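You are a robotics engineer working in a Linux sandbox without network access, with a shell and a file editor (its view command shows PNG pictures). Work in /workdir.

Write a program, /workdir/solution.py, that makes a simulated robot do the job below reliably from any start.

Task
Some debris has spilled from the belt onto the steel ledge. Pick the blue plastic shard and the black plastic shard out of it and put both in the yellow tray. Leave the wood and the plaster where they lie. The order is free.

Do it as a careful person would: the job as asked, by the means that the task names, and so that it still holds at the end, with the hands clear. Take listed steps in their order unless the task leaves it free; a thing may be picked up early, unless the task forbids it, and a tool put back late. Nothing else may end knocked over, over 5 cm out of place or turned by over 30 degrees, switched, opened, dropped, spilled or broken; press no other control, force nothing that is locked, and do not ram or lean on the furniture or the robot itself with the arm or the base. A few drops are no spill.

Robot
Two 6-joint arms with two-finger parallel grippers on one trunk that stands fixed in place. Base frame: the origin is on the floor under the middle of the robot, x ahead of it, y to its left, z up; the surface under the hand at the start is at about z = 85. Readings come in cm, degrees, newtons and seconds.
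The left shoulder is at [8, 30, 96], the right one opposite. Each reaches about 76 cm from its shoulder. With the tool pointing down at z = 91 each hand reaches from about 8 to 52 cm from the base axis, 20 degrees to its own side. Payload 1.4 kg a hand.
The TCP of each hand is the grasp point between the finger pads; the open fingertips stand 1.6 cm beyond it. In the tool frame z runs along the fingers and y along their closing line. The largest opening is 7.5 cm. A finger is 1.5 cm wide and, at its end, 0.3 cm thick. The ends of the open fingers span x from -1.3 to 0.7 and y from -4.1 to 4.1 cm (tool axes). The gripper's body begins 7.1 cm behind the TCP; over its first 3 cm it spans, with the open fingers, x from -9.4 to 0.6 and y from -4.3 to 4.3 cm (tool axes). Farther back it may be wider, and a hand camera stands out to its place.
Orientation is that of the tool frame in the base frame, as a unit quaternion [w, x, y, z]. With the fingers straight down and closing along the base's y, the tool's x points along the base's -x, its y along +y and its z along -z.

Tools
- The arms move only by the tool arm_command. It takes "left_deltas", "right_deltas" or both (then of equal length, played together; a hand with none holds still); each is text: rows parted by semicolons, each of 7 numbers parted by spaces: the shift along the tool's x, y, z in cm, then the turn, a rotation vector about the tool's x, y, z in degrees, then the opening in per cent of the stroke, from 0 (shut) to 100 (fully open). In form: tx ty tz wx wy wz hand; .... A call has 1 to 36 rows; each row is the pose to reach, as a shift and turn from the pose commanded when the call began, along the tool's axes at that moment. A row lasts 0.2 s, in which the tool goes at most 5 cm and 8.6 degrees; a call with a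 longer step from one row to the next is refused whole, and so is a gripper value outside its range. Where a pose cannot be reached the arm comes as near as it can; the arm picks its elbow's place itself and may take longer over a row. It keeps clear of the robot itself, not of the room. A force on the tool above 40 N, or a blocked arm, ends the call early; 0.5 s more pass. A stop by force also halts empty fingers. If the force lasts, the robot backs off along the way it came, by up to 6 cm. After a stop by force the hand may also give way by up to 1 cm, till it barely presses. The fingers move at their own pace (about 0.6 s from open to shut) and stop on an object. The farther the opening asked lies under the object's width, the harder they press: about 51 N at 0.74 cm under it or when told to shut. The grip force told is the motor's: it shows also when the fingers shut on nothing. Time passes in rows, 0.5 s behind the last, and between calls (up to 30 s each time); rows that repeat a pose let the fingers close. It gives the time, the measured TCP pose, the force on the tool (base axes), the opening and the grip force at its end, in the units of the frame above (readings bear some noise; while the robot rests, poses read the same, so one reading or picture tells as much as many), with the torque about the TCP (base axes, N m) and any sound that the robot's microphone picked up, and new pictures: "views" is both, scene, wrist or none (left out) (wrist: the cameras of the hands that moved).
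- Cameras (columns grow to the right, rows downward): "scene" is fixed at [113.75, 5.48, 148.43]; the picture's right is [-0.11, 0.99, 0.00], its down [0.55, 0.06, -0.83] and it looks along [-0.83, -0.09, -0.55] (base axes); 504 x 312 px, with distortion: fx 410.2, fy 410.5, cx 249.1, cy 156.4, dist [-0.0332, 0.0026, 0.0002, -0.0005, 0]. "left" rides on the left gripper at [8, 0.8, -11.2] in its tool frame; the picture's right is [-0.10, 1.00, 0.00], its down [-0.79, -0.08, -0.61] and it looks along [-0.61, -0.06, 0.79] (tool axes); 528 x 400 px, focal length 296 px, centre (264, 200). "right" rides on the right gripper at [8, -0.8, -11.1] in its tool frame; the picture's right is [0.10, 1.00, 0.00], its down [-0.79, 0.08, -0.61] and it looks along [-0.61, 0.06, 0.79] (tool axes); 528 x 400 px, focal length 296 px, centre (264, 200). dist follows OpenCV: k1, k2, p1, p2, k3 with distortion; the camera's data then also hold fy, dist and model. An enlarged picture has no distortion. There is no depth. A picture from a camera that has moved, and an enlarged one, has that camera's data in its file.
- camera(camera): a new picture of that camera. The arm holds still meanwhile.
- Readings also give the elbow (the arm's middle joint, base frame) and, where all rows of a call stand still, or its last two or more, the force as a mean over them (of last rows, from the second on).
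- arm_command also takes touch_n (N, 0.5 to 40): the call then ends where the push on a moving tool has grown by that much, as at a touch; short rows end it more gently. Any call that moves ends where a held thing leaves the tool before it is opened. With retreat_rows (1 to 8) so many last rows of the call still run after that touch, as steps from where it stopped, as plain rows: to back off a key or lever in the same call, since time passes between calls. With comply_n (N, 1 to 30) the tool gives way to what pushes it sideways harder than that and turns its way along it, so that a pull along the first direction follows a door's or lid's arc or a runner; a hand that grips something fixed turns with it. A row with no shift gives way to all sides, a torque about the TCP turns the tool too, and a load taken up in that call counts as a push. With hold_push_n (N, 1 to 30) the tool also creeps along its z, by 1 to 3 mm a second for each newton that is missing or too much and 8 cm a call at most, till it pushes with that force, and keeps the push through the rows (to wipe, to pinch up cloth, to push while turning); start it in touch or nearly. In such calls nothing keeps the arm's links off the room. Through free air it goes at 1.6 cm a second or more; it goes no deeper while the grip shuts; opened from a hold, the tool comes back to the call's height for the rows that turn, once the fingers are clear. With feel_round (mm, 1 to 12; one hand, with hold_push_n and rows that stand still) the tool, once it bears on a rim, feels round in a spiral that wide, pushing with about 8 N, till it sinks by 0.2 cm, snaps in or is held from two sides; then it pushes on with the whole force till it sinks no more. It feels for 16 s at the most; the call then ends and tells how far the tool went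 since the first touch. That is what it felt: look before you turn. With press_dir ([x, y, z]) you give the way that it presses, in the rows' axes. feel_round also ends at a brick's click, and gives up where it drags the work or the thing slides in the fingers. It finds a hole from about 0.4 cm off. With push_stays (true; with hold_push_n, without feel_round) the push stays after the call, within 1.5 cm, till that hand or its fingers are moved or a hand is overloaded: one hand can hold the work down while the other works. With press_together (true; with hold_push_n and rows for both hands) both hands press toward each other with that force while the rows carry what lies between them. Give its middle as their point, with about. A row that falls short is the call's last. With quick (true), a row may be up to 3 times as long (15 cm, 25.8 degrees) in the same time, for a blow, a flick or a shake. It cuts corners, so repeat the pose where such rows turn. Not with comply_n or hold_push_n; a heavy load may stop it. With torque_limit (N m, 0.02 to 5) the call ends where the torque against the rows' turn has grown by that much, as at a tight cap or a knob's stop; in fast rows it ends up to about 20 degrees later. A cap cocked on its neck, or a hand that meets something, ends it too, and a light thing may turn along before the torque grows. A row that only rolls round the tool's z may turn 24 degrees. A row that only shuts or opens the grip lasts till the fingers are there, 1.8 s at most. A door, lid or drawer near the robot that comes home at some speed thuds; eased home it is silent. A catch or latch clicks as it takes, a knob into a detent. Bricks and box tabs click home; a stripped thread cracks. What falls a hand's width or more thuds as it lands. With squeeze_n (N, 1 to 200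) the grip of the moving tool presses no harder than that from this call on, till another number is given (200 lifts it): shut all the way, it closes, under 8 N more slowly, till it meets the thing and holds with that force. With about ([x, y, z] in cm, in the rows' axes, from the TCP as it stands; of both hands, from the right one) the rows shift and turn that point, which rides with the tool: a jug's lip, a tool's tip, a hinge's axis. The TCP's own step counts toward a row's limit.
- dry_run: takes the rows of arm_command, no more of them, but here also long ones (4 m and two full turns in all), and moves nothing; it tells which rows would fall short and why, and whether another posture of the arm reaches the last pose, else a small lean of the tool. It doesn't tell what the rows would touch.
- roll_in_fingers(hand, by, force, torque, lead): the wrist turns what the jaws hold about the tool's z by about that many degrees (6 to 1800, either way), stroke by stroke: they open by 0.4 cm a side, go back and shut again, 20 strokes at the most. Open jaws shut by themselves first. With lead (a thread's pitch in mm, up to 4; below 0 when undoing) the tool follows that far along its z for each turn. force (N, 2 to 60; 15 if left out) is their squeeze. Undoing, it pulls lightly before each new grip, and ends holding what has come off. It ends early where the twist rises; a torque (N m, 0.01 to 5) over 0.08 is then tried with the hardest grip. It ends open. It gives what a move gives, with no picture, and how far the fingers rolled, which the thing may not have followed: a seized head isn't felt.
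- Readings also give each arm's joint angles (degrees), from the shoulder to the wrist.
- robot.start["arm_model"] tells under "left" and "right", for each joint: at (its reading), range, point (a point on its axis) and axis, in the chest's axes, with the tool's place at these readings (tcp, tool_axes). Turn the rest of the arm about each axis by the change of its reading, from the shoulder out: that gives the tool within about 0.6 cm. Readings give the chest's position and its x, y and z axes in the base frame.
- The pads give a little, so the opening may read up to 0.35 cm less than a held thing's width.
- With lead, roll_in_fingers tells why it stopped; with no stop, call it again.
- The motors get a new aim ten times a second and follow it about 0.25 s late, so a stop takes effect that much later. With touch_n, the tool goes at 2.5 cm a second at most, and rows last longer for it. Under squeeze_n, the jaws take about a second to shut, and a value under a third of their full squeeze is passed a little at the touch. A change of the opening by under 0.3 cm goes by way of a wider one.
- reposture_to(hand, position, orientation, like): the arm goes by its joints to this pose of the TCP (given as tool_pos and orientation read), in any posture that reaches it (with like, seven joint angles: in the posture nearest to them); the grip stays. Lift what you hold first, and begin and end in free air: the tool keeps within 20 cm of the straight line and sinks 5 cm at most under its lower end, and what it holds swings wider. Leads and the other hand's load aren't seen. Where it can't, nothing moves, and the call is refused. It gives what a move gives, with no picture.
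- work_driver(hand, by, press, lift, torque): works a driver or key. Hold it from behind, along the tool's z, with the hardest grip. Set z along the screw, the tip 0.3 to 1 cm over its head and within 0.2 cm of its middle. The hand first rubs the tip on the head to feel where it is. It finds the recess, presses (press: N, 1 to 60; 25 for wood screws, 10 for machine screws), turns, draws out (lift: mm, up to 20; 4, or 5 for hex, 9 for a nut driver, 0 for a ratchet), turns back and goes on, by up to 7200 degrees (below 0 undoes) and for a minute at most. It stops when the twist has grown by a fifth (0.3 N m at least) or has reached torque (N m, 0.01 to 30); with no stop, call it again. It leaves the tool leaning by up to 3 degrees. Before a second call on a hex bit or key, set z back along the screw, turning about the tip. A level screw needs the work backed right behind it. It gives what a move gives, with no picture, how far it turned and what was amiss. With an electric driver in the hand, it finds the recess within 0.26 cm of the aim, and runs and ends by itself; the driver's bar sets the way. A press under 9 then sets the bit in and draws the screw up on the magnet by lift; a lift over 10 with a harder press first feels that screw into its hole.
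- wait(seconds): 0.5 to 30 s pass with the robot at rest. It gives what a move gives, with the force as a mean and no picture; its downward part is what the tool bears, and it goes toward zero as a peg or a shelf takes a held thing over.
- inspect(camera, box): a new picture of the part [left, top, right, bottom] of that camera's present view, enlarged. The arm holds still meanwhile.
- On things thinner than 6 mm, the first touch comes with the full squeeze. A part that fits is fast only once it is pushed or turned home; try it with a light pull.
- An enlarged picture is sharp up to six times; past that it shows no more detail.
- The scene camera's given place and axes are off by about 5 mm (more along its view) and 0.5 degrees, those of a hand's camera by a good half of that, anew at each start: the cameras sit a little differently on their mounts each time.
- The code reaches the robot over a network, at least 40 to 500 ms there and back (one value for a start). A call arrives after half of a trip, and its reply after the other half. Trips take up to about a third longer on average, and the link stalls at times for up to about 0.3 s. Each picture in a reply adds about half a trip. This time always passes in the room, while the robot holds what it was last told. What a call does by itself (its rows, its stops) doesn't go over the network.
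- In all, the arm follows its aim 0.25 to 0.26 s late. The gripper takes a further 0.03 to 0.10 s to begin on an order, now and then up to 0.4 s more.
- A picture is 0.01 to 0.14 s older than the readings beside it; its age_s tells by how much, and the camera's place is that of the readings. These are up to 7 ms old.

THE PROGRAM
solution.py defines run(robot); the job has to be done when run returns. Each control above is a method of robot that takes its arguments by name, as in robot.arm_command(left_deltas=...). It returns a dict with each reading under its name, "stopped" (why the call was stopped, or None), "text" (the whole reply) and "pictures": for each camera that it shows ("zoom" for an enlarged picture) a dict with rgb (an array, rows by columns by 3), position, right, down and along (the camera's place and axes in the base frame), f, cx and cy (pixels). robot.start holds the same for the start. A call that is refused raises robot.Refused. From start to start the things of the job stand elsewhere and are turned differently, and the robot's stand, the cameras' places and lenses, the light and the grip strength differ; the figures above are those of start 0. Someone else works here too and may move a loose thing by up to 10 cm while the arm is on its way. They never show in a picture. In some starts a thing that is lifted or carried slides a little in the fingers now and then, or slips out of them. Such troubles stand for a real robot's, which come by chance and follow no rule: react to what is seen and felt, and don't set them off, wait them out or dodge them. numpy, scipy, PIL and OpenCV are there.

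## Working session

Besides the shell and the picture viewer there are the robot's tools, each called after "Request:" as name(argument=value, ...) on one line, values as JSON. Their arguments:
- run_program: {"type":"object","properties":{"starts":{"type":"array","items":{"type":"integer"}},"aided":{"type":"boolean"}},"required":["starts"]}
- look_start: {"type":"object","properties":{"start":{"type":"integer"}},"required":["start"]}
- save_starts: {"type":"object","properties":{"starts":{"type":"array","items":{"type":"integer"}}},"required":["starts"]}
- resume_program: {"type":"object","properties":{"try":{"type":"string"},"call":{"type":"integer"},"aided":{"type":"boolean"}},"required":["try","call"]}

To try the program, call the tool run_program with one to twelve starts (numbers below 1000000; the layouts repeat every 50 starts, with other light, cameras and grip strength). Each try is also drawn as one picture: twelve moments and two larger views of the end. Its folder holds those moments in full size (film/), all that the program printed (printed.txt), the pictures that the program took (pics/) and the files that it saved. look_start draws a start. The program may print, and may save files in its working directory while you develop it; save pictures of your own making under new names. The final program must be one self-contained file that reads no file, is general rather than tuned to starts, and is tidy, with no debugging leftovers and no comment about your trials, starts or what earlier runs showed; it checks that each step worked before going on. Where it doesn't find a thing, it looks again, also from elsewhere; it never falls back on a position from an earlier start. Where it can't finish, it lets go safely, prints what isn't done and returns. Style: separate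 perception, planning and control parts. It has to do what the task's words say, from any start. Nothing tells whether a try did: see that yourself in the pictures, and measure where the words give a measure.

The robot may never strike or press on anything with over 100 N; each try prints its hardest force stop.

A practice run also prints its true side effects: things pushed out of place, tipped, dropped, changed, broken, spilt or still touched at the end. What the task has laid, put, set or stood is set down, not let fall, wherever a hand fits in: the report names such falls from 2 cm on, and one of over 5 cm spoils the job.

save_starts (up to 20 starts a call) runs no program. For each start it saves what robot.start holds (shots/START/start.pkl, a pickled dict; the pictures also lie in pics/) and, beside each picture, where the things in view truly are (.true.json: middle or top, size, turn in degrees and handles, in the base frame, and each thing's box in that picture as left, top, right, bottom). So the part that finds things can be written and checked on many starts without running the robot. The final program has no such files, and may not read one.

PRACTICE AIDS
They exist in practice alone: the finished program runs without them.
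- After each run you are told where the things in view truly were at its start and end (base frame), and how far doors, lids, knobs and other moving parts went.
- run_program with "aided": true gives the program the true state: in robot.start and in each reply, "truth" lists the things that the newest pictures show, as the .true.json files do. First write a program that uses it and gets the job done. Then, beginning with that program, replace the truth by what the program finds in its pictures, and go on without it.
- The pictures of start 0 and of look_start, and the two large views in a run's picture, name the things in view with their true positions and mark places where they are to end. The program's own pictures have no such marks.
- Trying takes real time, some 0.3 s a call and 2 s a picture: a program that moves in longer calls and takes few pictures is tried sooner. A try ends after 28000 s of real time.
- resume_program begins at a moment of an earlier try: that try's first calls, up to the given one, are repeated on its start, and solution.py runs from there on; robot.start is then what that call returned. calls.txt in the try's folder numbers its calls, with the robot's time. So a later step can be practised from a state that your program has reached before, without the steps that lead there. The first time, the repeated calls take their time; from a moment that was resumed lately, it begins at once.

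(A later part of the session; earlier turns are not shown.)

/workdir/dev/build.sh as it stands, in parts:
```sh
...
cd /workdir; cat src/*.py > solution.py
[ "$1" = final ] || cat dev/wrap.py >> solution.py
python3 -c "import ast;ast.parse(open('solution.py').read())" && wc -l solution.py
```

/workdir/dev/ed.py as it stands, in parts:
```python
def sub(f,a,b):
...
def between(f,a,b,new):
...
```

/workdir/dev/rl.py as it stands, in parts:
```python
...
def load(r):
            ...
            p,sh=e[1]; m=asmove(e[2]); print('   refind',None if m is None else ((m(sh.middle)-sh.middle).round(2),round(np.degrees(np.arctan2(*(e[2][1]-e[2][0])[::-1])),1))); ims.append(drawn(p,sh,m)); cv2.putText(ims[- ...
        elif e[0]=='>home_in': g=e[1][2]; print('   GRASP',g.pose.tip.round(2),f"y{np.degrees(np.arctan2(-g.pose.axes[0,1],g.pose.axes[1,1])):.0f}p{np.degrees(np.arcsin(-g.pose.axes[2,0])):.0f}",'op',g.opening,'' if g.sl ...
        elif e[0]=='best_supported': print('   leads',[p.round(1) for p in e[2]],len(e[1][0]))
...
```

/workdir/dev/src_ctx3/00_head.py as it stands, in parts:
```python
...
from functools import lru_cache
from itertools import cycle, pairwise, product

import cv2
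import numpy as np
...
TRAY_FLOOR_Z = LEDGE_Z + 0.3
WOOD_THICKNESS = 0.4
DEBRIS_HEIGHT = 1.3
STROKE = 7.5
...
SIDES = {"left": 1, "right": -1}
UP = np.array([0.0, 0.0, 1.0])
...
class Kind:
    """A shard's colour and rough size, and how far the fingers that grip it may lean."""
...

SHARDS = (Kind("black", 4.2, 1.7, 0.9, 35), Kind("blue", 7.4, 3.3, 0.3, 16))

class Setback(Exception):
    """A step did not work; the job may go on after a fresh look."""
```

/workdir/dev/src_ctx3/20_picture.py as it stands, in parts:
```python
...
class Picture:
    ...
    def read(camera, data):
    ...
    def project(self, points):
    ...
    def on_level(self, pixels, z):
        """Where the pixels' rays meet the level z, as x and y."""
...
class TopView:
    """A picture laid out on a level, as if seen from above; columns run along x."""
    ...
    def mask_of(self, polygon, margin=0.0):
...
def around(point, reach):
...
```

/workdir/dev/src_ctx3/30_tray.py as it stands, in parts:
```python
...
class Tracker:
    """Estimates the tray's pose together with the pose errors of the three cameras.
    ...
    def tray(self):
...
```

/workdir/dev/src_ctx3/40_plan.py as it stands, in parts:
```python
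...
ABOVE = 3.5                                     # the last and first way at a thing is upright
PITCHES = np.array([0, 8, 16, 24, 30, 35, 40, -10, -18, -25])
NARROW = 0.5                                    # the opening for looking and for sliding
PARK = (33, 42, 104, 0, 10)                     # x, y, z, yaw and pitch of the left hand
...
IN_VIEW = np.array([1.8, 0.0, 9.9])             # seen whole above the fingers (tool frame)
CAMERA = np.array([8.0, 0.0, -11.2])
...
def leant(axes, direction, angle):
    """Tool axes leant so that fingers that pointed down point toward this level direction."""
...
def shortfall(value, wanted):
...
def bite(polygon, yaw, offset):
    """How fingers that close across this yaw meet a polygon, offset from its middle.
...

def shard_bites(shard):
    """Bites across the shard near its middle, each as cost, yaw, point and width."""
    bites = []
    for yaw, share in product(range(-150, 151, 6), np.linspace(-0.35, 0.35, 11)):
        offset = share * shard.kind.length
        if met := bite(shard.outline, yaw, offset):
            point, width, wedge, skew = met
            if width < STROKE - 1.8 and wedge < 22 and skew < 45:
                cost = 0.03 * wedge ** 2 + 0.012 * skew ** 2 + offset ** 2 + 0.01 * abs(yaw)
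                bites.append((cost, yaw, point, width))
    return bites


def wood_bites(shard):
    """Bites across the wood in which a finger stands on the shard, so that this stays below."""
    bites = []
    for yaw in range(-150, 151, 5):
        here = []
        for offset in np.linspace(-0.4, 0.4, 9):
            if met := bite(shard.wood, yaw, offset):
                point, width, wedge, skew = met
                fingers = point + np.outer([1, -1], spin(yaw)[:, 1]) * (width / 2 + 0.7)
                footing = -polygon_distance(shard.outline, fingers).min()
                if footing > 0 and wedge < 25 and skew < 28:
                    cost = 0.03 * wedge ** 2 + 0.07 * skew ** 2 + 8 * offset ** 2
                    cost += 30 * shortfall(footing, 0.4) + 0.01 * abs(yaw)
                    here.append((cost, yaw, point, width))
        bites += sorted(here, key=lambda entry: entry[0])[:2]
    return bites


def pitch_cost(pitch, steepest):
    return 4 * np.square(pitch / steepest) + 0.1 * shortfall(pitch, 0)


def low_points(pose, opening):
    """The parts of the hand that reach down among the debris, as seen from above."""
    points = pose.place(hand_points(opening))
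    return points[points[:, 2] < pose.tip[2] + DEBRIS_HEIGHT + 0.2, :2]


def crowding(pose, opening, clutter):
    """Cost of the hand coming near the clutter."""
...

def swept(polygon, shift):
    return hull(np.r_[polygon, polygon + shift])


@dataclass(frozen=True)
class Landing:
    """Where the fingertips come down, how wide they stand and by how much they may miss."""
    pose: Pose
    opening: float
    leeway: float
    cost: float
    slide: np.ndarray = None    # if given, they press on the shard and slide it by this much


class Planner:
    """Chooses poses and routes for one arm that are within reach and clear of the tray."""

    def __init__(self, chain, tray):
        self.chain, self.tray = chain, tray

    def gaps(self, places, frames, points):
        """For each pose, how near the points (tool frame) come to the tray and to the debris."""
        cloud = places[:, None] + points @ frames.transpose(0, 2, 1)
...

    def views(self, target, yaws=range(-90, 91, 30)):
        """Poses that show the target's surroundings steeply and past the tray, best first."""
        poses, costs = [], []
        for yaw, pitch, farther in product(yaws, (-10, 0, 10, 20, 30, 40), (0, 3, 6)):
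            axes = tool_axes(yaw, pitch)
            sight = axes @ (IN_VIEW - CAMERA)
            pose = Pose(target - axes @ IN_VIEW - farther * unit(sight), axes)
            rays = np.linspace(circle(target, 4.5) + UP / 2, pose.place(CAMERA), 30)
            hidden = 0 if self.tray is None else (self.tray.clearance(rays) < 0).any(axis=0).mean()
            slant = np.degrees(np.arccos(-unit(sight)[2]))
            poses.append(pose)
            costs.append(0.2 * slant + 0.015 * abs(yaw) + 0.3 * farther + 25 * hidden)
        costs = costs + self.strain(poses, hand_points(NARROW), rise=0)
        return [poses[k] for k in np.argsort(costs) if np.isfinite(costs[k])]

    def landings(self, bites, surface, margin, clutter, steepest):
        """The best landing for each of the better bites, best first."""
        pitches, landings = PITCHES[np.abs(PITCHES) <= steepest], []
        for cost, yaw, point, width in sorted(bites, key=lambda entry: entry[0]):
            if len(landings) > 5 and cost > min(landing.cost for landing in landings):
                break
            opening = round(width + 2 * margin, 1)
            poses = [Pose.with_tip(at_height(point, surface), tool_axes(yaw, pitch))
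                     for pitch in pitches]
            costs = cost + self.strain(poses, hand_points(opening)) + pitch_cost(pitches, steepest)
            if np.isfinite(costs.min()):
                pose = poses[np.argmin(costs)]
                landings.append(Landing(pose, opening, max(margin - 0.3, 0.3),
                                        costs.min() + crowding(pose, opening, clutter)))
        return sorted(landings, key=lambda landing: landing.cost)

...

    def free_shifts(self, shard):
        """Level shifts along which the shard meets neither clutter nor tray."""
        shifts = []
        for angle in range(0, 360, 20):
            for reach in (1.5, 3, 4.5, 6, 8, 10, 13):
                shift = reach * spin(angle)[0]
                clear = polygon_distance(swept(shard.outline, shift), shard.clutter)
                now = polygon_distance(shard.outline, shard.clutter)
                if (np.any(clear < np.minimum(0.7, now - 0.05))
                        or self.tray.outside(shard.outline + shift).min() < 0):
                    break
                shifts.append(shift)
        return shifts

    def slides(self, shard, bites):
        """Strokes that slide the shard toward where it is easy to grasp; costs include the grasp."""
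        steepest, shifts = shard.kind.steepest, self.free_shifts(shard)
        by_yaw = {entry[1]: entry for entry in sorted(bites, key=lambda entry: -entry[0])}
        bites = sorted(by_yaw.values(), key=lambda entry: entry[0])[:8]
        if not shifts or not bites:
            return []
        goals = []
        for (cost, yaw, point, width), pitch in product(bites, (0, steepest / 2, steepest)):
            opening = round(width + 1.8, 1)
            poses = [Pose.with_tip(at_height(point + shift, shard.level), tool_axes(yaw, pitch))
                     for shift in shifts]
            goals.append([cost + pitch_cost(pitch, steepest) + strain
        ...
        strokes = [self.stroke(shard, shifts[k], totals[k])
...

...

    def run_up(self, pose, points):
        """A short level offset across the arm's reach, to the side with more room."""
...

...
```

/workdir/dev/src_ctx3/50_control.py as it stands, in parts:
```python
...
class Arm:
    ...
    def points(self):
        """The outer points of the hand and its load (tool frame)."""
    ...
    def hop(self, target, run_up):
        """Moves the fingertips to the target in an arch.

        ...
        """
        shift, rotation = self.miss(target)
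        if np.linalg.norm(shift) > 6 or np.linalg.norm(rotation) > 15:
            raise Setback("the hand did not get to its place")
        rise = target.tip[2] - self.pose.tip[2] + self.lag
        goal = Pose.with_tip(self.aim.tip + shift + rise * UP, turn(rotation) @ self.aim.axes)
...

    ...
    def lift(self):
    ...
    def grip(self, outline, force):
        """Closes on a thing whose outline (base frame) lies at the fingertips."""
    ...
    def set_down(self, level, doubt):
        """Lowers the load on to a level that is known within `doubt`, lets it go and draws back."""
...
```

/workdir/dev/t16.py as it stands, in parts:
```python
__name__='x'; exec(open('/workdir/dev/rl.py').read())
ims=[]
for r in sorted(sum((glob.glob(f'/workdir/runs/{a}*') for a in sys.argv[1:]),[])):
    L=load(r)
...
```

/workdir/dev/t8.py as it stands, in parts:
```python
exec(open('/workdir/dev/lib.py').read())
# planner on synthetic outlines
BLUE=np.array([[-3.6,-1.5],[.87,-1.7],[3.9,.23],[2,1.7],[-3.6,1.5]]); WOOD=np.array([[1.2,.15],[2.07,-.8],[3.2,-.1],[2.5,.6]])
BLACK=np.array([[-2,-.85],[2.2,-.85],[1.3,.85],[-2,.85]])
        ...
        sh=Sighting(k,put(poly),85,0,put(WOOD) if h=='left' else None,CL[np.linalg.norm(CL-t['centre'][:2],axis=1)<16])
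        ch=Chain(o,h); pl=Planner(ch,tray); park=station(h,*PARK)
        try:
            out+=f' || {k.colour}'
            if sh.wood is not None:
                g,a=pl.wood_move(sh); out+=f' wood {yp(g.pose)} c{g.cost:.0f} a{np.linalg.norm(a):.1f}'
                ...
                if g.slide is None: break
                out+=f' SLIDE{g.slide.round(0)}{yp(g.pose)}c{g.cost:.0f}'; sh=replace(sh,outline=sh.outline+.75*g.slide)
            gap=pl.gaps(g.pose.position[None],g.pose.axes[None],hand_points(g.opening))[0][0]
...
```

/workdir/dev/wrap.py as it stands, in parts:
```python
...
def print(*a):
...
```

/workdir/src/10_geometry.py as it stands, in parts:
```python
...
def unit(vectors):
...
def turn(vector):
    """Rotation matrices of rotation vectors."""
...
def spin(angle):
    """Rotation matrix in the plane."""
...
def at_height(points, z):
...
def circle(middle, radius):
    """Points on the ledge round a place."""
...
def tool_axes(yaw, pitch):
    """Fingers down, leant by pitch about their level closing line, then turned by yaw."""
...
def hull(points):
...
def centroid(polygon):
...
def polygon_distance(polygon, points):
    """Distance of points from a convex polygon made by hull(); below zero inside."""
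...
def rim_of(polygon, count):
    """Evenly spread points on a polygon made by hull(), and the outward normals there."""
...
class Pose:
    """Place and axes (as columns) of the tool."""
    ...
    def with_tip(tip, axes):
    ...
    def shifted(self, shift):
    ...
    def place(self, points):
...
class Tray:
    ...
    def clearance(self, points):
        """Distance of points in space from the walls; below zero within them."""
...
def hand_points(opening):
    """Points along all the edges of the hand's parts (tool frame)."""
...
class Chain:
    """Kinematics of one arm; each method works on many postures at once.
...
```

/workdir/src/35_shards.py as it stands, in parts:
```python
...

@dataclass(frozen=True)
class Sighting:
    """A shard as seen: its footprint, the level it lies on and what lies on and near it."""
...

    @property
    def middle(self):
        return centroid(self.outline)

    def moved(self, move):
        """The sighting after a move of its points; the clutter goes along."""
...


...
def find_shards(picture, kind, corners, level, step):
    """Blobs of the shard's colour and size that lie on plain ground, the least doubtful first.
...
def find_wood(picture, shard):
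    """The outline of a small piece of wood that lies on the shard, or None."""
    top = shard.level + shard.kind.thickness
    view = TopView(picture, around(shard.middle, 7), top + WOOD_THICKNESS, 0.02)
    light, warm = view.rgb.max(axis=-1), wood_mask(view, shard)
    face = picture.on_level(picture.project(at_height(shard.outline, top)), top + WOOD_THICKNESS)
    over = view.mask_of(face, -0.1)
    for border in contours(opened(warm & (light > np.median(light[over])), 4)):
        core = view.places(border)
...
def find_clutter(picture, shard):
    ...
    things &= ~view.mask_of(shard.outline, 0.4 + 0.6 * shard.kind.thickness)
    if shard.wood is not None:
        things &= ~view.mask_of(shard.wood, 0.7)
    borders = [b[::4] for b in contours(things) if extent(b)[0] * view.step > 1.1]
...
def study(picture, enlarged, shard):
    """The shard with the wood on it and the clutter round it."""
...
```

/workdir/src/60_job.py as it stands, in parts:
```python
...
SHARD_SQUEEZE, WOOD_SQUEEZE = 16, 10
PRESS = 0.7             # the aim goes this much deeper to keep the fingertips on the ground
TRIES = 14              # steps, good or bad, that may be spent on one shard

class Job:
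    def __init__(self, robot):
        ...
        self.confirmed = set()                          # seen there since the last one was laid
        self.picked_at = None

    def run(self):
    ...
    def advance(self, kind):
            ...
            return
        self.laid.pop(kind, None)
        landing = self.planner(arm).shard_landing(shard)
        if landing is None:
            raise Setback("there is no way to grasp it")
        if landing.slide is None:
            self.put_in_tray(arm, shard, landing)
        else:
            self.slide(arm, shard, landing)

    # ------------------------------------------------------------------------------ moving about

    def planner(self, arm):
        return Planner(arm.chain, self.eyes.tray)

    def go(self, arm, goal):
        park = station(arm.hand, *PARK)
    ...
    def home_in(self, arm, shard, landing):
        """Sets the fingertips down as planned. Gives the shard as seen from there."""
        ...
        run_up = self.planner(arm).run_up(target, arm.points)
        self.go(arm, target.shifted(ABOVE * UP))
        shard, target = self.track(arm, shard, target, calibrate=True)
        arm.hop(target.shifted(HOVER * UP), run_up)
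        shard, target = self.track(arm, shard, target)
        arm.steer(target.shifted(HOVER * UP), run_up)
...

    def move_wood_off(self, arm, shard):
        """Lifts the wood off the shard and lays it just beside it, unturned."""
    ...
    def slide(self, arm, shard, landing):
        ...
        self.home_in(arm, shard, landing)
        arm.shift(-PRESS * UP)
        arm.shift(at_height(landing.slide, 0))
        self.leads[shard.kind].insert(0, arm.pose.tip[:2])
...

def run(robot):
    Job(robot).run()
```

View /workdir/dev/m1.png

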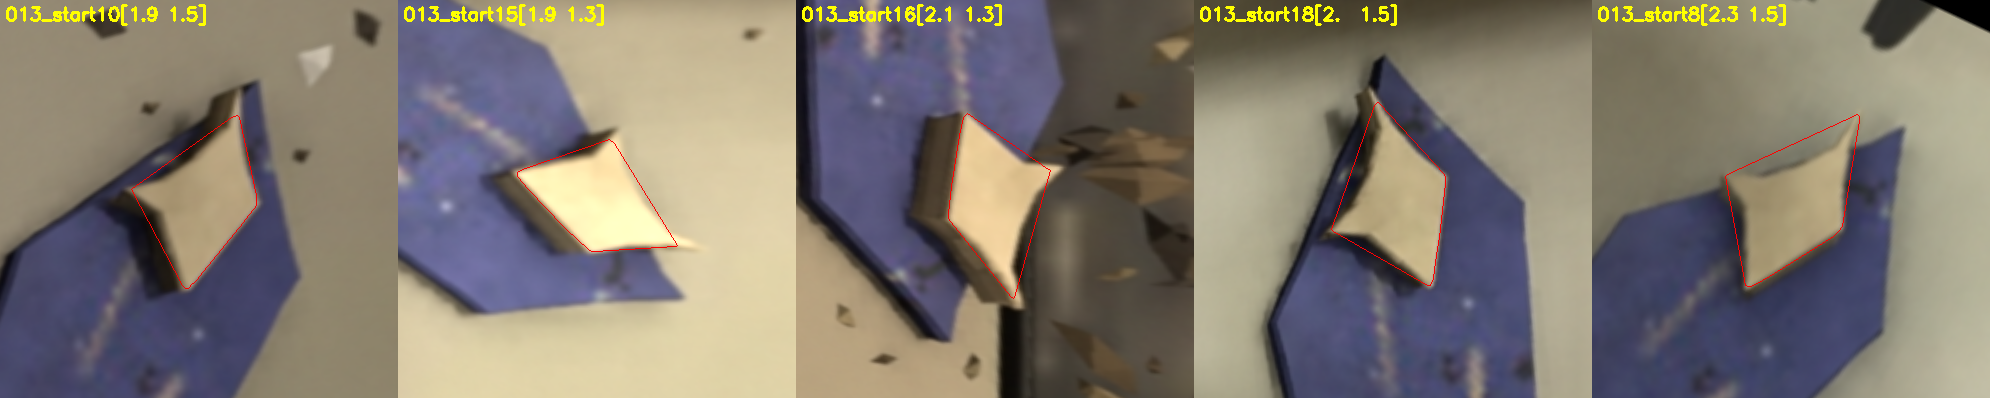

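```bash
cd /workdir && python3 - <<'E'
exec(open('dev/ed.py').read())
f='40_plan.py'
between(f,'def shard_bites(','def low_points(','''def shard_bites(shard):
    """Bites across the shard near its middle, each as cost, yaw, point and width."""
    bites = []
    for yaw, share in product(range(-150, 151, 6), np.linspace(-0.35, 0.35, 11)):
        offset = share * shard.kind.length
        if met := bite(shard.outline, yaw, offset):
            point, width, wedge, skew = met
            if width < shard.kind.width + 1.3 and wedge < 22 and skew < 40:
                cost = 0.03 * wedge ** 2 + 0.012 * skew ** 2 + offset ** 2 + 0.01 * abs(yaw)
                bites.append((cost, yaw, point, width))
    return bites


def wood_bites(shard):
    """Bites across the wood in which a finger stands on the shard, so that this stays below."""
    bites = []
    for yaw in range(-150, 151, 5):
        here = []
        for offset in np.linspace(-0.4, 0.4, 9):
            if met := bite(shard.wood, yaw, offset):
                point, width, wedge, skew = met
                fingers = point + np.outer([1, -1], spin(yaw)[:, 1]) * (width / 2 + 0.7)
                footing = -polygon_distance(shard.outline, fingers).min()
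                if footing > 0 and wedge + skew < 27:
                    cost = 0.015 * (wedge + skew) ** 2 + 8 * offset ** 2
                    cost += 30 * shortfall(footing, 0.4) + 0.01 * abs(yaw)
                    here.append((cost, yaw, point, width))
        bites += sorted(here, key=lambda entry: entry[0])[:2]
    return bites


@dataclass(frozen=True)
class Catch:
    """The ways to grip what comes next: the wood on a shard, or else the shard itself."""
    bites: list                 # best first
    surface: float              # the level on which the fingertips stand
    margin: float               # between the thing and each open finger
    steepest: float

    @staticmethod
    def of(shard):
        if shard.wood is None:
            bites, *rest = shard_bites(shard), shard.level, 0.9, shard.kind.steepest
        else:
            bites, *rest = wood_bites(shard), shard.top, 0.65, WOOD_STEEPEST
        return Catch(sorted(bites, key=lambda entry: entry[0]), *rest)


def pitch_cost(pitch, steepest):
    return 5 * np.square(pitch / steepest) + 0.1 * shortfall(pitch, 0)


''')
between(f,'def swept(','@dataclass(frozen=True)\nclass Landing','''def swept(polygon, shift):
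    return hull(np.r_[polygon, polygon + shift])


def press_point(shard, slide):
    """Where fingertips that creep along as they slide the shard stay on it, and off its wood."""
    middle = shard.middle
    spots = np.linspace(middle, rim_of(shard.outline, 24)[0], 8).reshape(-1, 2)
    way = spots[:, None] + np.outer([-0.1, 0.15], slide)
    costs = np.linalg.norm(spots - middle, axis=1)
    costs += 10 * shortfall(-polygon_distance(shard.outline, way), 0.7).sum(axis=1)
    if shard.wood is not None:
        costs += 5 * shortfall(polygon_distance(shard.wood, way), 1.6).sum(axis=1)
    return at_height(way[np.argmin(costs), 0], shard.top)


def wood_bearing(shard):
    x, y = centroid(shard.wood) - shard.middle
    return np.degrees(np.arctan2(y, x))


''')
sub(f,'''    def __init__(self, chain, tray):
        self.chain, self.tray = chain, tray
''','''    def __init__(self, chain, tray, shunned):
        self.chain, self.tray = chain, tray
        self.shunned = shunned                  # tool axes with which a landing has just failed
''')
sub(f,'''    def views(self, target,''','''    def hidden_share(self, poses, points):
        """For each pose, the share of the points that the tray hides from the hand's camera."""
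        if self.tray is None:
            return np.zeros(len(poses))
        rays = np.linspace(points, np.array([[pose.place(CAMERA)] for pose in poses]), 30)
        return (self.tray.clearance(rays) < 0).any(axis=0).mean(axis=1)

    def views(self, target,''')
sub(f,'''            pose = Pose(target - axes @ IN_VIEW - farther * unit(sight), axes)
            rays = np.linspace(circle(target, 4.5) + UP / 2, pose.place(CAMERA), 30)
            hidden = 0 if self.tray is None else (self.tray.clearance(rays) < 0).any(axis=0).mean()
            slant = np.degrees(np.arccos(-unit(sight)[2]))
            poses.append(pose)
            costs.append(0.2 * slant + 0.015 * abs(yaw) + 0.3 * farther + 25 * hidden)
        costs = costs + self.strain(poses, hand_points(NARROW), rise=0)
''','''            poses.append(Pose(target - axes @ IN_VIEW - farther * unit(sight), axes))
            slant = np.degrees(np.arccos(-unit(sight)[2]))
            costs.append(0.2 * slant + 0.015 * abs(yaw) + 0.3 * farther)
        costs += self.strain(poses, hand_points(NARROW), rise=0)
        costs += 25 * self.hidden_share(poses, circle(target, 4.5) + UP / 2)
''')
between(f,'    def landings(','    def free_shifts(','''    def landing_costs(self, poses, opening, shard, shifts=(0, 0)):
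        """Cost of each pose as a place to come down at the shard, with the shard in sight."""
        rim = rim_of(shard.outline, 12)[0] + np.reshape(shifts, (-1, 1, 2))
        hidden = self.hidden_share(poses, at_height(rim, shard.top))
        costs = np.where(hidden < 0.35, 15 * hidden, np.inf)
        for axes in self.shunned:
            apart = np.linalg.norm([pose.axes - axes for pose in poses], axis=(1, 2))
            costs += 8 * shortfall(apart, 0.7)
        return costs + self.strain(poses, hand_points(opening))

    def landing(self, shard):
        """A grasp of the shard or of the wood on it, or a slide toward a better one, or None."""
        catch = Catch.of(shard)
        options = self.grasps(shard, catch)
        if not any(grasp.cost < 7 for grasp in options):
            options += self.slides(shard, catch)
        return min(options, key=lambda landing: landing.cost, default=None)

    def grasps(self, shard, catch):
        """The best landing for each of the better bites."""
        pitches, grasps = PITCHES[np.abs(PITCHES) <= catch.steepest], []
        for cost, yaw, point, width in catch.bites:
            if any(grasp.cost < cost for grasp in grasps):
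                break
            opening = round(width + 2 * catch.margin, 1)
            poses = [Pose.with_tip(at_height(point, catch.surface), tool_axes(yaw, pitch))
                     for pitch in pitches]
            costs = self.landing_costs(poses, opening, shard) + pitch_cost(pitches, catch.steepest)
            if np.isfinite(costs.min()):
                pose = poses[np.argmin(costs)]
                cost += costs.min() + crowding(pose, opening, shard.clutter)
                grasps.append(Landing(pose, opening, catch.margin - 0.3, cost))
        return grasps

''')
between(f,'    def slides(','    def run_up(','''    def slides(self, shard, catch):
        """Strokes that slide the shard toward where the catch is easy; costs include its grasp."""
        shifts, bites = self.free_shifts(shard), []
        for entry in catch.bites:
            if len(bites) < 8 and all(abs(entry[1] - other[1]) > 8 for other in bites):
                bites.append(entry)
        if not shifts or not bites:
            return []
        goals = []
        for (cost, yaw, point, width), pitch in product(bites, np.linspace(0, catch.steepest, 4)):
            opening = round(width + 2 * catch.margin, 1)
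            poses = [Pose.with_tip(at_height(point + shift, catch.surface), tool_axes(yaw, pitch))
                     for shift in shifts]
            goals.append([cost + pitch_cost(pitch, catch.steepest) + there
                          + crowding(pose, opening, shard.clutter) if there < 20 else np.inf
                          for pose, there in zip(poses, self.landing_costs(poses, opening, shard, shifts))])
        totals = np.min(goals, axis=0) + 2.5 + 0.5 * np.linalg.norm(shifts, axis=1)
        strokes = [self.stroke(shard, shifts[k], totals[k])
                   for k in np.argsort(totals)[:5] if np.isfinite(totals[k])]
        return [stroke for stroke in strokes if np.isfinite(stroke.cost)]

    def stroke(self, shard, shift, cost):
        """The easiest way to slide the shard along the shift; the fingers creep on it meanwhile."""
        slide = unit(shift) * min(1.2 * np.linalg.norm(shift), 3 + shard.kind.width)
        tip, stances = press_point(shard, slide), list(product(range(-150, 151, 15), PITCHES))
        poses = [Pose.with_tip(tip, tool_axes(*stance)) for stance in stances]
        ends = [pose.shifted(at_height(slide, 0)) for pose in poses]
        strain = np.maximum(self.landing_costs(poses, NARROW, shard),
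                            self.strain(ends, hand_points(NARROW)))
        best = np.argmin(strain + [0.01 * abs(yaw) + pitch_cost(pitch, 55) for yaw, pitch in stances])
        return Landing(poses[best], NARROW, 0.4, cost + 0.2 * strain[best], slide)

    def wood_rest(self, shard, first, held, opening):
        """Where a hand that takes the wood at the pose `held` is to lay it down.

        That is as near as may be to how it lay in the sighting `first`, but clear of the shard
        and of the room that the next step will take.
        """
        def gap(polygon):
            return np.minimum(polygon_distance(polygon, first.wood + shifts[:, None]).min(axis=1),
                              polygon_distance(first.wood, polygon - shifts[:, None]).min(axis=1))

        needed = shard.outline
        if (later := self.landing(replace(shard, wood=None))) is not None:
            needed = (hull(low_points(later.pose, later.opening)) if later.slide is None
                      else swept(shard.outline, later.slide))
        shifts = np.array([reach * spin(angle)[0] for reach in np.arange(0.1, 3.7, 0.25)
                           for angle in range(0, 360, 15)])
        shifts = shifts[gap(shard.outline) > 0.5]
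        costs = 6 * np.linalg.norm(shifts, axis=1)
        costs += 12 * shortfall(gap(shard.outline), 1.0) + 15 * shortfall(gap(needed), 0.9)
        costs += [20 * shortfall(polygon_distance(first.wood + shift, shard.clutter).min(initial=9), 0.4)
                  for shift in shifts]
        back = turn([0, 0, wood_bearing(first) - wood_bearing(shard)])
        tip = at_height(centroid(first.wood), shard.level) + back @ at_height(held.tip[:2] - centroid(shard.wood), 0)
        outward = at_height(tip - self.chain.points[0], 0)
        options = [(cost + 0.25 * lean, Pose.with_tip(tip + at_height(shift, 0), leant(back @ held.axes, outward, lean)))
                   for cost, shift in zip(costs, shifts) for lean in (0, 8, 16)]
        if options:
            costs, poses = zip(*options)
            costs = costs + self.strain(poses, hand_points(opening))
            costs += [crowding(pose, opening, shard.clutter) for pose in poses]
            if np.isfinite(costs.min()):
                return poses[np.argmin(costs)]
        raise Setback("there is no room to lay the wood down")

''')
sub('00_head.py','''WOOD_THICKNESS = 0.4
''','''WOOD_THICKNESS, WOOD_STEEPEST = 0.4, 30
''')
sub('00_head.py','Kind("black", 4.2, 1.7, 0.9, 35), Kind("blue", 7.4, 3.3, 0.3, 16)','Kind("black", 4.3, 1.7, 0.9, 30), Kind("blue", 7.6, 3.3, 0.3, 16)')
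sub('35_shards.py','''    def moved(self, move):''','''    @property
    def top(self):
        return self.level + self.kind.thickness

    def moved(self, move):''')
sub('35_shards.py','''    top = shard.level + shard.kind.thickness
    view = TopView(picture, around(shard.middle, 7), top + WOOD_THICKNESS, 0.02)
''','''    level = shard.top + WOOD_THICKNESS
    view = TopView(picture, around(shard.middle, 7), level, 0.02)
''')
sub('35_shards.py','''    face = picture.on_level(picture.project(at_height(shard.outline, top)), top + WOOD_THICKNESS)
    over = view.mask_of(face, -0.1)
''','''    over = view.mask_of(picture.on_level(picture.project(at_height(shard.outline, shard.top)), level), -0.1)
''')
f='50_control.py'
sub(f,'''        if np.linalg.norm(shift) > 6 or np.linalg.norm(rotation) > 15:
            raise Setback("the hand did not get to its place")
''','')
f='60_job.py'
sub(f,'''        self.picked_at = None
''','''        self.shunned = {hand: [] for hand in SIDES}     # tool axes of landings that failed
        self.with_wood = {}                             # shards as they lay before the first slide
        self.picked_at = None
''')
between(f,'''        if shard.wood is not None:
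            self.move_wood_off''','    # -----','''        self.laid.pop(kind, None)
        landing = self.planner(arm).landing(shard)
        if landing is None:
            raise Setback("there is no way to get at it")
        self.shunned[arm.hand].append(landing.pose.axes)
        shard = self.home_in(arm, shard, landing)
        if landing.slide is not None:
            self.slide(arm, shard, landing.slide)
        elif shard.wood is not None:
            self.move_wood_off(arm, shard)
        else:
            self.put_in_tray(arm, shard)
        self.shunned[arm.hand].clear()

''')
sub(f,'Planner(arm.chain, self.eyes.tray)','Planner(arm.chain, self.eyes.tray, self.shunned[arm.hand])')
sub(f,'''        self.go(arm, target.shifted(ABOVE * UP))
        shard, target''','''        self.go(arm, target.shifted(ABOVE * UP))
        if np.linalg.norm(arm.pose.tip - target.tip - ABOVE * UP) > 2.5:
            raise Setback("the hand did not get to its place")
        shard, target''')
between(f,'    def move_wood_off(','        arm.shift(-PRESS * UP)\n        arm.grip(shard.outline','''    def slide(self, arm, shard, slide):
        """Presses lightly on the shard and draws it along the ledge, with any wood on it."""
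        if shard.wood is not None:
            self.with_wood.setdefault(shard.kind, shard)
        arm.shift(-PRESS * UP)
        arm.shift(at_height(slide, 0))
        self.leads[shard.kind].insert(0, shard.middle + 0.8 * slide)
        arm.lift()

    def move_wood_off(self, arm, shard):
        """Lifts the wood off the shard and lays it where it was, or just beside, unturned."""
        planner, first = self.planner(arm), self.with_wood.get(shard.kind, shard)
        rest = planner.wood_rest(shard, first, arm.pose, round(arm.opening, 1))
        arm.grip(shard.wood, WOOD_SQUEEZE)
        arm.hop(rest.shifted(UP), planner.run_up(rest, arm.points))
        arm.set_down(shard.level, 0.0)

    def put_in_tray(self, arm, shard):
        kind = shard.kind
''')
E
cat > dev/t17.py <<'E'
# planner on logged sightings: simulate the steps
__name__='x'; exec(open('/workdir/dev/rl.py').read())
def yp(p): return f"y{np.degrees(np.arctan2(-p.axes[0,1],p.axes[1,1])):.0f}p{np.degrees(np.arcsin(-p.axes[2,0])):.0f}r{np.degrees(np.arcsin(p.axes[2,1])):.0f}"
def dense(P): return rim_of(hull(P),20)[0]
def simulate(pl,sh):
    out=''; first=sh; t0=time.time()
    for n in range(8):
        g=pl.landing(sh)
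        if g is None: return out+' NONE'
        if g.slide is not None:
            out+=f' SLIDE{g.slide.round(0)}{yp(g.pose)}c{g.cost:.0f}'; sh=replace(sh,outline=sh.outline+.75*g.slide,wood=None if sh.wood is None else sh.wood+.75*g.slide)
        elif sh.wood is not None:
            try: r=pl.wood_rest(sh,first,g.pose,g.opening)
            except Setback as s: return out+f' wood {yp(g.pose)} {s}'
            w=sh.wood+(r.tip-g.pose.tip)[:2]; out+=f' wood {yp(g.pose)}c{g.cost:.0f} rest {yp(r)} off{np.linalg.norm(centroid(w)-centroid(first.wood)):.1f}'; sh=replace(sh,wood=None,clutter=np.r_[sh.clutter,dense(w)])
        else: return out+f' grasp {yp(g.pose)}c{g.cost:.0f} {time.time()-t0:.0f}s'
    return out+' LOOP'
if __name__=='x' and 't17' in sys.argv[0]:
  for r in sorted(sum((glob.glob(f'/workdir/runs/{a}*') for a in sys.argv[1:]),[])):
    L=load(r); done=set()
    for e in L:
        if e[0]=='study': last=e
        if e[0]=='>home_in' and e[1][1].kind not in done:
            h,sh,g,state=e[1]; done.add(sh.kind); p,z,s0=last[1]; k=[k for k in SHARDS if k.colour==sh.kind.colour][0]
            sh=study(p,z,find_shards(p,k,around(s0.middle,15),85,.05)[0]); ch=Chain(L[0][3],h); ch.error=state[Tracker.SLOTS[h]]
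            print(r[-7:],k.colour,simulate(Planner(ch,Tray(state[:2],state[2]),[]),sh),flush=True)
E
python3 dev/t17.py 013
```

```text
start10 black  grasp y-102p-0r0c4 2s
start10 blue  wood y-45p24r0c5 rest y-45p24r0 off3.6 SLIDE[-4. -0.]y-0p24r0c6 grasp y114p-0r0c2 24s
start15 black  grasp y-0p24r0c3 2s
start15 blue  SLIDE[-3.  2.]y105p-25r0c5 SLIDE[-1.  1.]y105p-10r0c4 wood y45p8r0c1 rest y45p14r-5 off0.1 grasp y42p8r0c3 15s
start16 black  SLIDE[-5. -0.]y15p24r0c6 grasp y-48p8r0c6 18s
start16 blue  SLIDE[-6. -0.]y-0p30r0c9 SLIDE[-6. -0.]y-0p24r0c7 wood y105p-0r0c2 rest y106p-4r-15 off0.8 grasp y96p-0r0c2 18s
start18 blue  wood y95p-18r0c6 rest y95p-18r0 off2.3 grasp y84p-10r0c5 4s
_start8 black  grasp y-36p8r0c2 1s
_start8 blue  wood y-25p24r0c6 rest y-25p24r0 off3.3 grasp y114p-0r0c5 5s
```

```bash
cd /workdir && python3 - <<'E'
exec(open('dev/ed.py').read())
f='40_plan.py'
between(f,'@dataclass(frozen=True)\nclass Catch','def pitch_cost(','''@dataclass(frozen=True)
class Catch:
    """The ways to grip one thing."""
    bites: list                 # best first
    surface: float              # the level on which the fingertips stand
    margin: float               # between the thing and each open finger
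    steepest: float


def catches(shard):
    """What is to be gripped, in its order: any wood on the shard, then the shard itself."""
    own = Catch(shard_bites(shard), shard.level, 0.9, shard.kind.steepest)
    return [own] if shard.wood is None else [Catch(wood_bites(shard), shard.top, 0.65, WOOD_STEEPEST), own]


''')
sub(f,'''                bites.append((cost, yaw, point, width))
    return bites
''','''                bites.append((cost, yaw, point, width))
    return sorted(bites, key=itemgetter(0))
''')
sub(f,'''        bites += sorted(here, key=lambda entry: entry[0])[:2]
    return bites
''','''        bites += sorted(here, key=itemgetter(0))[:2]
    return sorted(bites, key=itemgetter(0))
''')
sub('00_head.py','''from itertools import cycle, pairwise, product
''','''from itertools import cycle, pairwise, product
from operator import attrgetter, itemgetter
''')
between(f,'    def landing(self','    def free_shifts(','''    def landing(self, shard):
        """The next landing: a grasp of the shard or of the wood on it, or a slide that makes
        these easier. None if there is none."""
        ahead = catches(shard)
        grasps = [self.grasp(shard, catch) for catch in ahead]
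        cost = sum(HARD if grasp is None else min(grasp.cost, HARD) for grasp in grasps)
        options = [] if grasps[0] is None else [replace(grasps[0], cost=cost)]
        if cost > 6.5 * len(ahead):
            options += self.slides(shard, ahead)
        return min(options, key=attrgetter("cost"), default=None)

    def grasp(self, shard, catch):
        """The best landing for a catch, or None."""
        pitches, grasps = PITCHES[np.abs(PITCHES) <= catch.steepest], []
        for cost, yaw, point, width in catch.bites:
            if any(grasp.cost < cost for grasp in grasps):
                break
            opening = round(width + 2 * catch.margin, 1)
            poses = [Pose.with_tip(at_height(point, catch.surface), tool_axes(yaw, pitch))
                     for pitch in pitches]
            costs = self.landing_costs(poses, opening, shard) + pitch_cost(pitches, catch.steepest)
            if np.isfinite(costs.min()):
                pose = poses[np.argmin(costs)]
                cost += costs.min() + crowding(pose, opening, shard.clutter)
                grasps.append(Landing(pose, opening, catch.margin - 0.3, cost))
        return min(grasps, key=attrgetter("cost"), default=None)

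''')
between(f,'    def slides(','    def stroke(','''    def shifted_costs(self, shard, catch, shifts):
        """The cost of the catch after each of these shifts of the shard, roughly."""
        bites, best = [], np.full(len(shifts), HARD)
        for entry in catch.bites:
            if len(bites) < 8 and all(abs(entry[1] - other[1]) > 8 for other in bites):
                bites.append(entry)
        for (cost, yaw, point, width), pitch in product(bites, np.linspace(0, catch.steepest, 3)):
            opening = round(width + 2 * catch.margin, 1)
            poses = [Pose.with_tip(at_height(point + shift, catch.surface), tool_axes(yaw, pitch))
                     for shift in shifts]
            costs = self.landing_costs(poses, opening, shard, shifts)
            costs += cost + pitch_cost(pitch, catch.steepest)
            for k in np.flatnonzero(costs < best):
                best[k] = min(best[k], costs[k] + crowding(poses[k], opening, shard.clutter))
        return best

    def slides(self, shard, ahead):
        """Strokes that slide the shard toward where the catches ahead are easy, with their cost."""
        if not (shifts := self.free_shifts(shard)):
            return []
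        costs = np.array([self.shifted_costs(shard, catch, shifts) for catch in ahead])
        totals = costs.sum(axis=0) + 2.5 + 0.5 * np.linalg.norm(shifts, axis=1)
        useful = [k for k in np.argsort(totals) if costs[0, k] < HARD]
        strokes = [self.stroke(shard, shifts[k], totals[k]) for k in useful[:5]]
        return [stroke for stroke in strokes if np.isfinite(stroke.cost)]

''')
sub(f,'min(1.2 * np.linalg.norm(shift)','min(1.3 * np.linalg.norm(shift)')
sub(f,'''NARROW = 0.5 ''','''HARD = 30.0                                     # the cost of a grasp that can hardly be made
NARROW = 0.5 ''')
s=open('dev/t8.py').read()
i=s.index("        try:\n            out+=f' || {k.colour}'"); 
s=s[:i].replace("exec(open('/workdir/dev/lib.py').read())","exec(open('/workdir/dev/t17.py').read())").replace("Planner(ch,tray)","Planner(ch,tray,[])").replace("def yp(p)","def yp0(p)").replace("WOOD=np.array([[1.2,.15],[2.07,-.8],[3.2,-.1],[2.5,.6]])","WOOD=np.array([[1.05,.1],[2.2,-.65],[3.6,.3],[1.9,1.1]])")+"        out+=f' || {k.colour}'+simulate(pl,sh)\n    print(out,flush=True)\n"
open('dev/t8.py','w').write(s)
E
python3 dev/t17.py 013 & python3 dev/t8.py 0 1 2 3 4 5 6 7 9 11 12 13 14 17 18 19 > /tmp/a.txt; wait; cat /tmp/a.txt
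```

```text
start10 black  grasp y-102p-0r0c4 2s
start10 blue  SLIDE[-4.  4.]y-0p24r0c8 wood y-50p16r0c4 rest y-50p22r6 off0.1 grasp y114p-0r0c2 18s
start15 black  grasp y-0p24r0c3 3s
start15 blue  SLIDE[-6.  2.]y105p-25r0c9 wood y45p8r0c5 rest y45p14r-5 off0.1 grasp y48p-0r0c4 13s
start16 black  SLIDE[-5. -0.]y15p24r0c7 grasp y-48p8r0c6 17s
start16 blue  SLIDE[-6. -0.]y-0p30r0c11 SLIDE[-6. -0.]y-0p24r0c8 wood y105p-0r0c4 rest y106p-4r-15 off0.8 grasp y96p-0r0c2 37s
start18 blue  wood y95p-18r0c11 rest y95p-18r0 off2.3 grasp y84p-10r0c5 6s
_start8 black  grasp y-36p8r0c2 1s
_start8 blue  wood y-25p24r0c12 rest y-25p24r0 off3.3 grasp y114p-0r0c5 7s
 0 || black grasp y30p24r0c4 3s || blue wood y100p-10r0c12 rest y100p-10r0 off3.6 SLIDE[3. 5.]y-30p24r0c8 grasp y-42p8r0c4 14s
 1 || black grasp y-48p-0r0c0 0s || blue wood y45p-0r0c3 rest y45p-0r0 off2.9 grasp y-0p-0r0c0 1s
 2 || black grasp y-24p-0r0c0 0s || blue wood y-25p8r0c6 rest y-25p8r0 off2.8 grasp y6p8r0c4 5s
 3 || black grasp y-48p-0r0c0 0s || blue wood y70p-0r0c3 rest y70p-0r0 off2.8 grasp y102p-0r0c1 1s
 4 || black grasp y60p16r0c3 2s || blue wood y65p-0r0c6 rest y65p-0r0 off2.8 grasp y96p-10r0c4 3s
 5 || black grasp y-18p-0r0c0 0s || blue SLIDE[-6.  2.]y-0p16r0c8 wood y-0p8r0c3 rest y-0p16r-0 off1.3 grasp y30p8r0c2 15s
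 6 || blue wood y-45p8r0c2 rest y-45p8r0 off2.9 grasp y-12p-0r0c0 1s
 7 || black grasp y-84p-0r0c1 0s || blue wood y-0p16r0c4 rest y-0p16r0 off2.9 grasp y30p8r0c2 2s
 9 || black grasp y-78p-0r0c1 0s || blue wood y15p16r0c13 rest y15p23r-3 off2.9 SLIDE[-1.  2.]y-15p16r0c5 grasp y42p8r0c2 17s
11 || black grasp y-30p-0r0c0 0s || blue wood y25p-0r0c2 rest y25p-0r0 off2.8 grasp y54p-0r0c1 1s
12 || black grasp y42p24r0c4 4s || blue SLIDE[3. 5.]y105p-25r0c13 wood y-20p16r0c8 rest y-20p32r2 off1.9 grasp y12p16r0c5 13s
13 || black grasp y-0p16r0c1 1s || blue wood y-10p16r0c7 rest y-10p24r2 off2.9 grasp y120p-0r0c2 4s
14 || black grasp y-66p-0r0c1 0s || blue wood y105p-0r0c4 rest y105p-0r0 off2.9 grasp y-42p8r0c2 3s
17 || black grasp y24p-0r0c0 0s || blue wood y-30p8r0c2 rest y-30p8r0 off2.9 grasp y-0p-0r0c0 2s
18 || black SLIDE[-4. -2.]y30p40r0c12 SLIDE[-4. -3.]y30p35r0c9 SLIDE[-4. -2.]y-0p30r0c7 grasp y-36p16r0c4 33s || blue SLIDE[-0.  2.]y45p-0r0c6 wood y55p-0r0c3 rest y55p2r-8 off2.3 grasp y90p-0r0c1 8s
19 || black grasp y66p8r0c1 0s || blue wood y65p-10r0c5 rest y65p-10r0 off2.9 grasp y96p-0r0c1 1s
```

```bash
cd /workdir && python3 - <<'E'
exec(open('dev/ed.py').read())
sub('40_plan.py','''        cost = sum(HARD if grasp is None else min(grasp.cost, HARD) for grasp in grasps)
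        options = [] if grasps[0] is None else [replace(grasps[0], cost=cost)]
        if cost > 6.5 * len(ahead):
''','''        costs = [HARD if grasp is None else grasp.cost for grasp in grasps]
        options = [] if grasps[0] is None else [replace(grasps[0], cost=sum(costs))]
        if max(costs) > 6.5:
''')
sub('60_job.py','TRIES = 14 ','TRIES = 12 ')
s=open('dev/wrap.py').read()
s=s.replace("def run(robot):\n    t =","_f0 = Job.free_hands\ndef _fh(s):\n    s.bad = getattr(s, 'bad', 0) + 1; _f0(s)\n    if s.bad > 5: raise RuntimeError('dev: too many setbacks')\nJob.free_hands = _fh\ndef run(robot):\n    t =")
open('dev/wrap.py','w').write(s)
E
dev/build.sh; python3 -m pyflakes solution.py 2>/dev/null | head
```

```text
1703 solution.py
```

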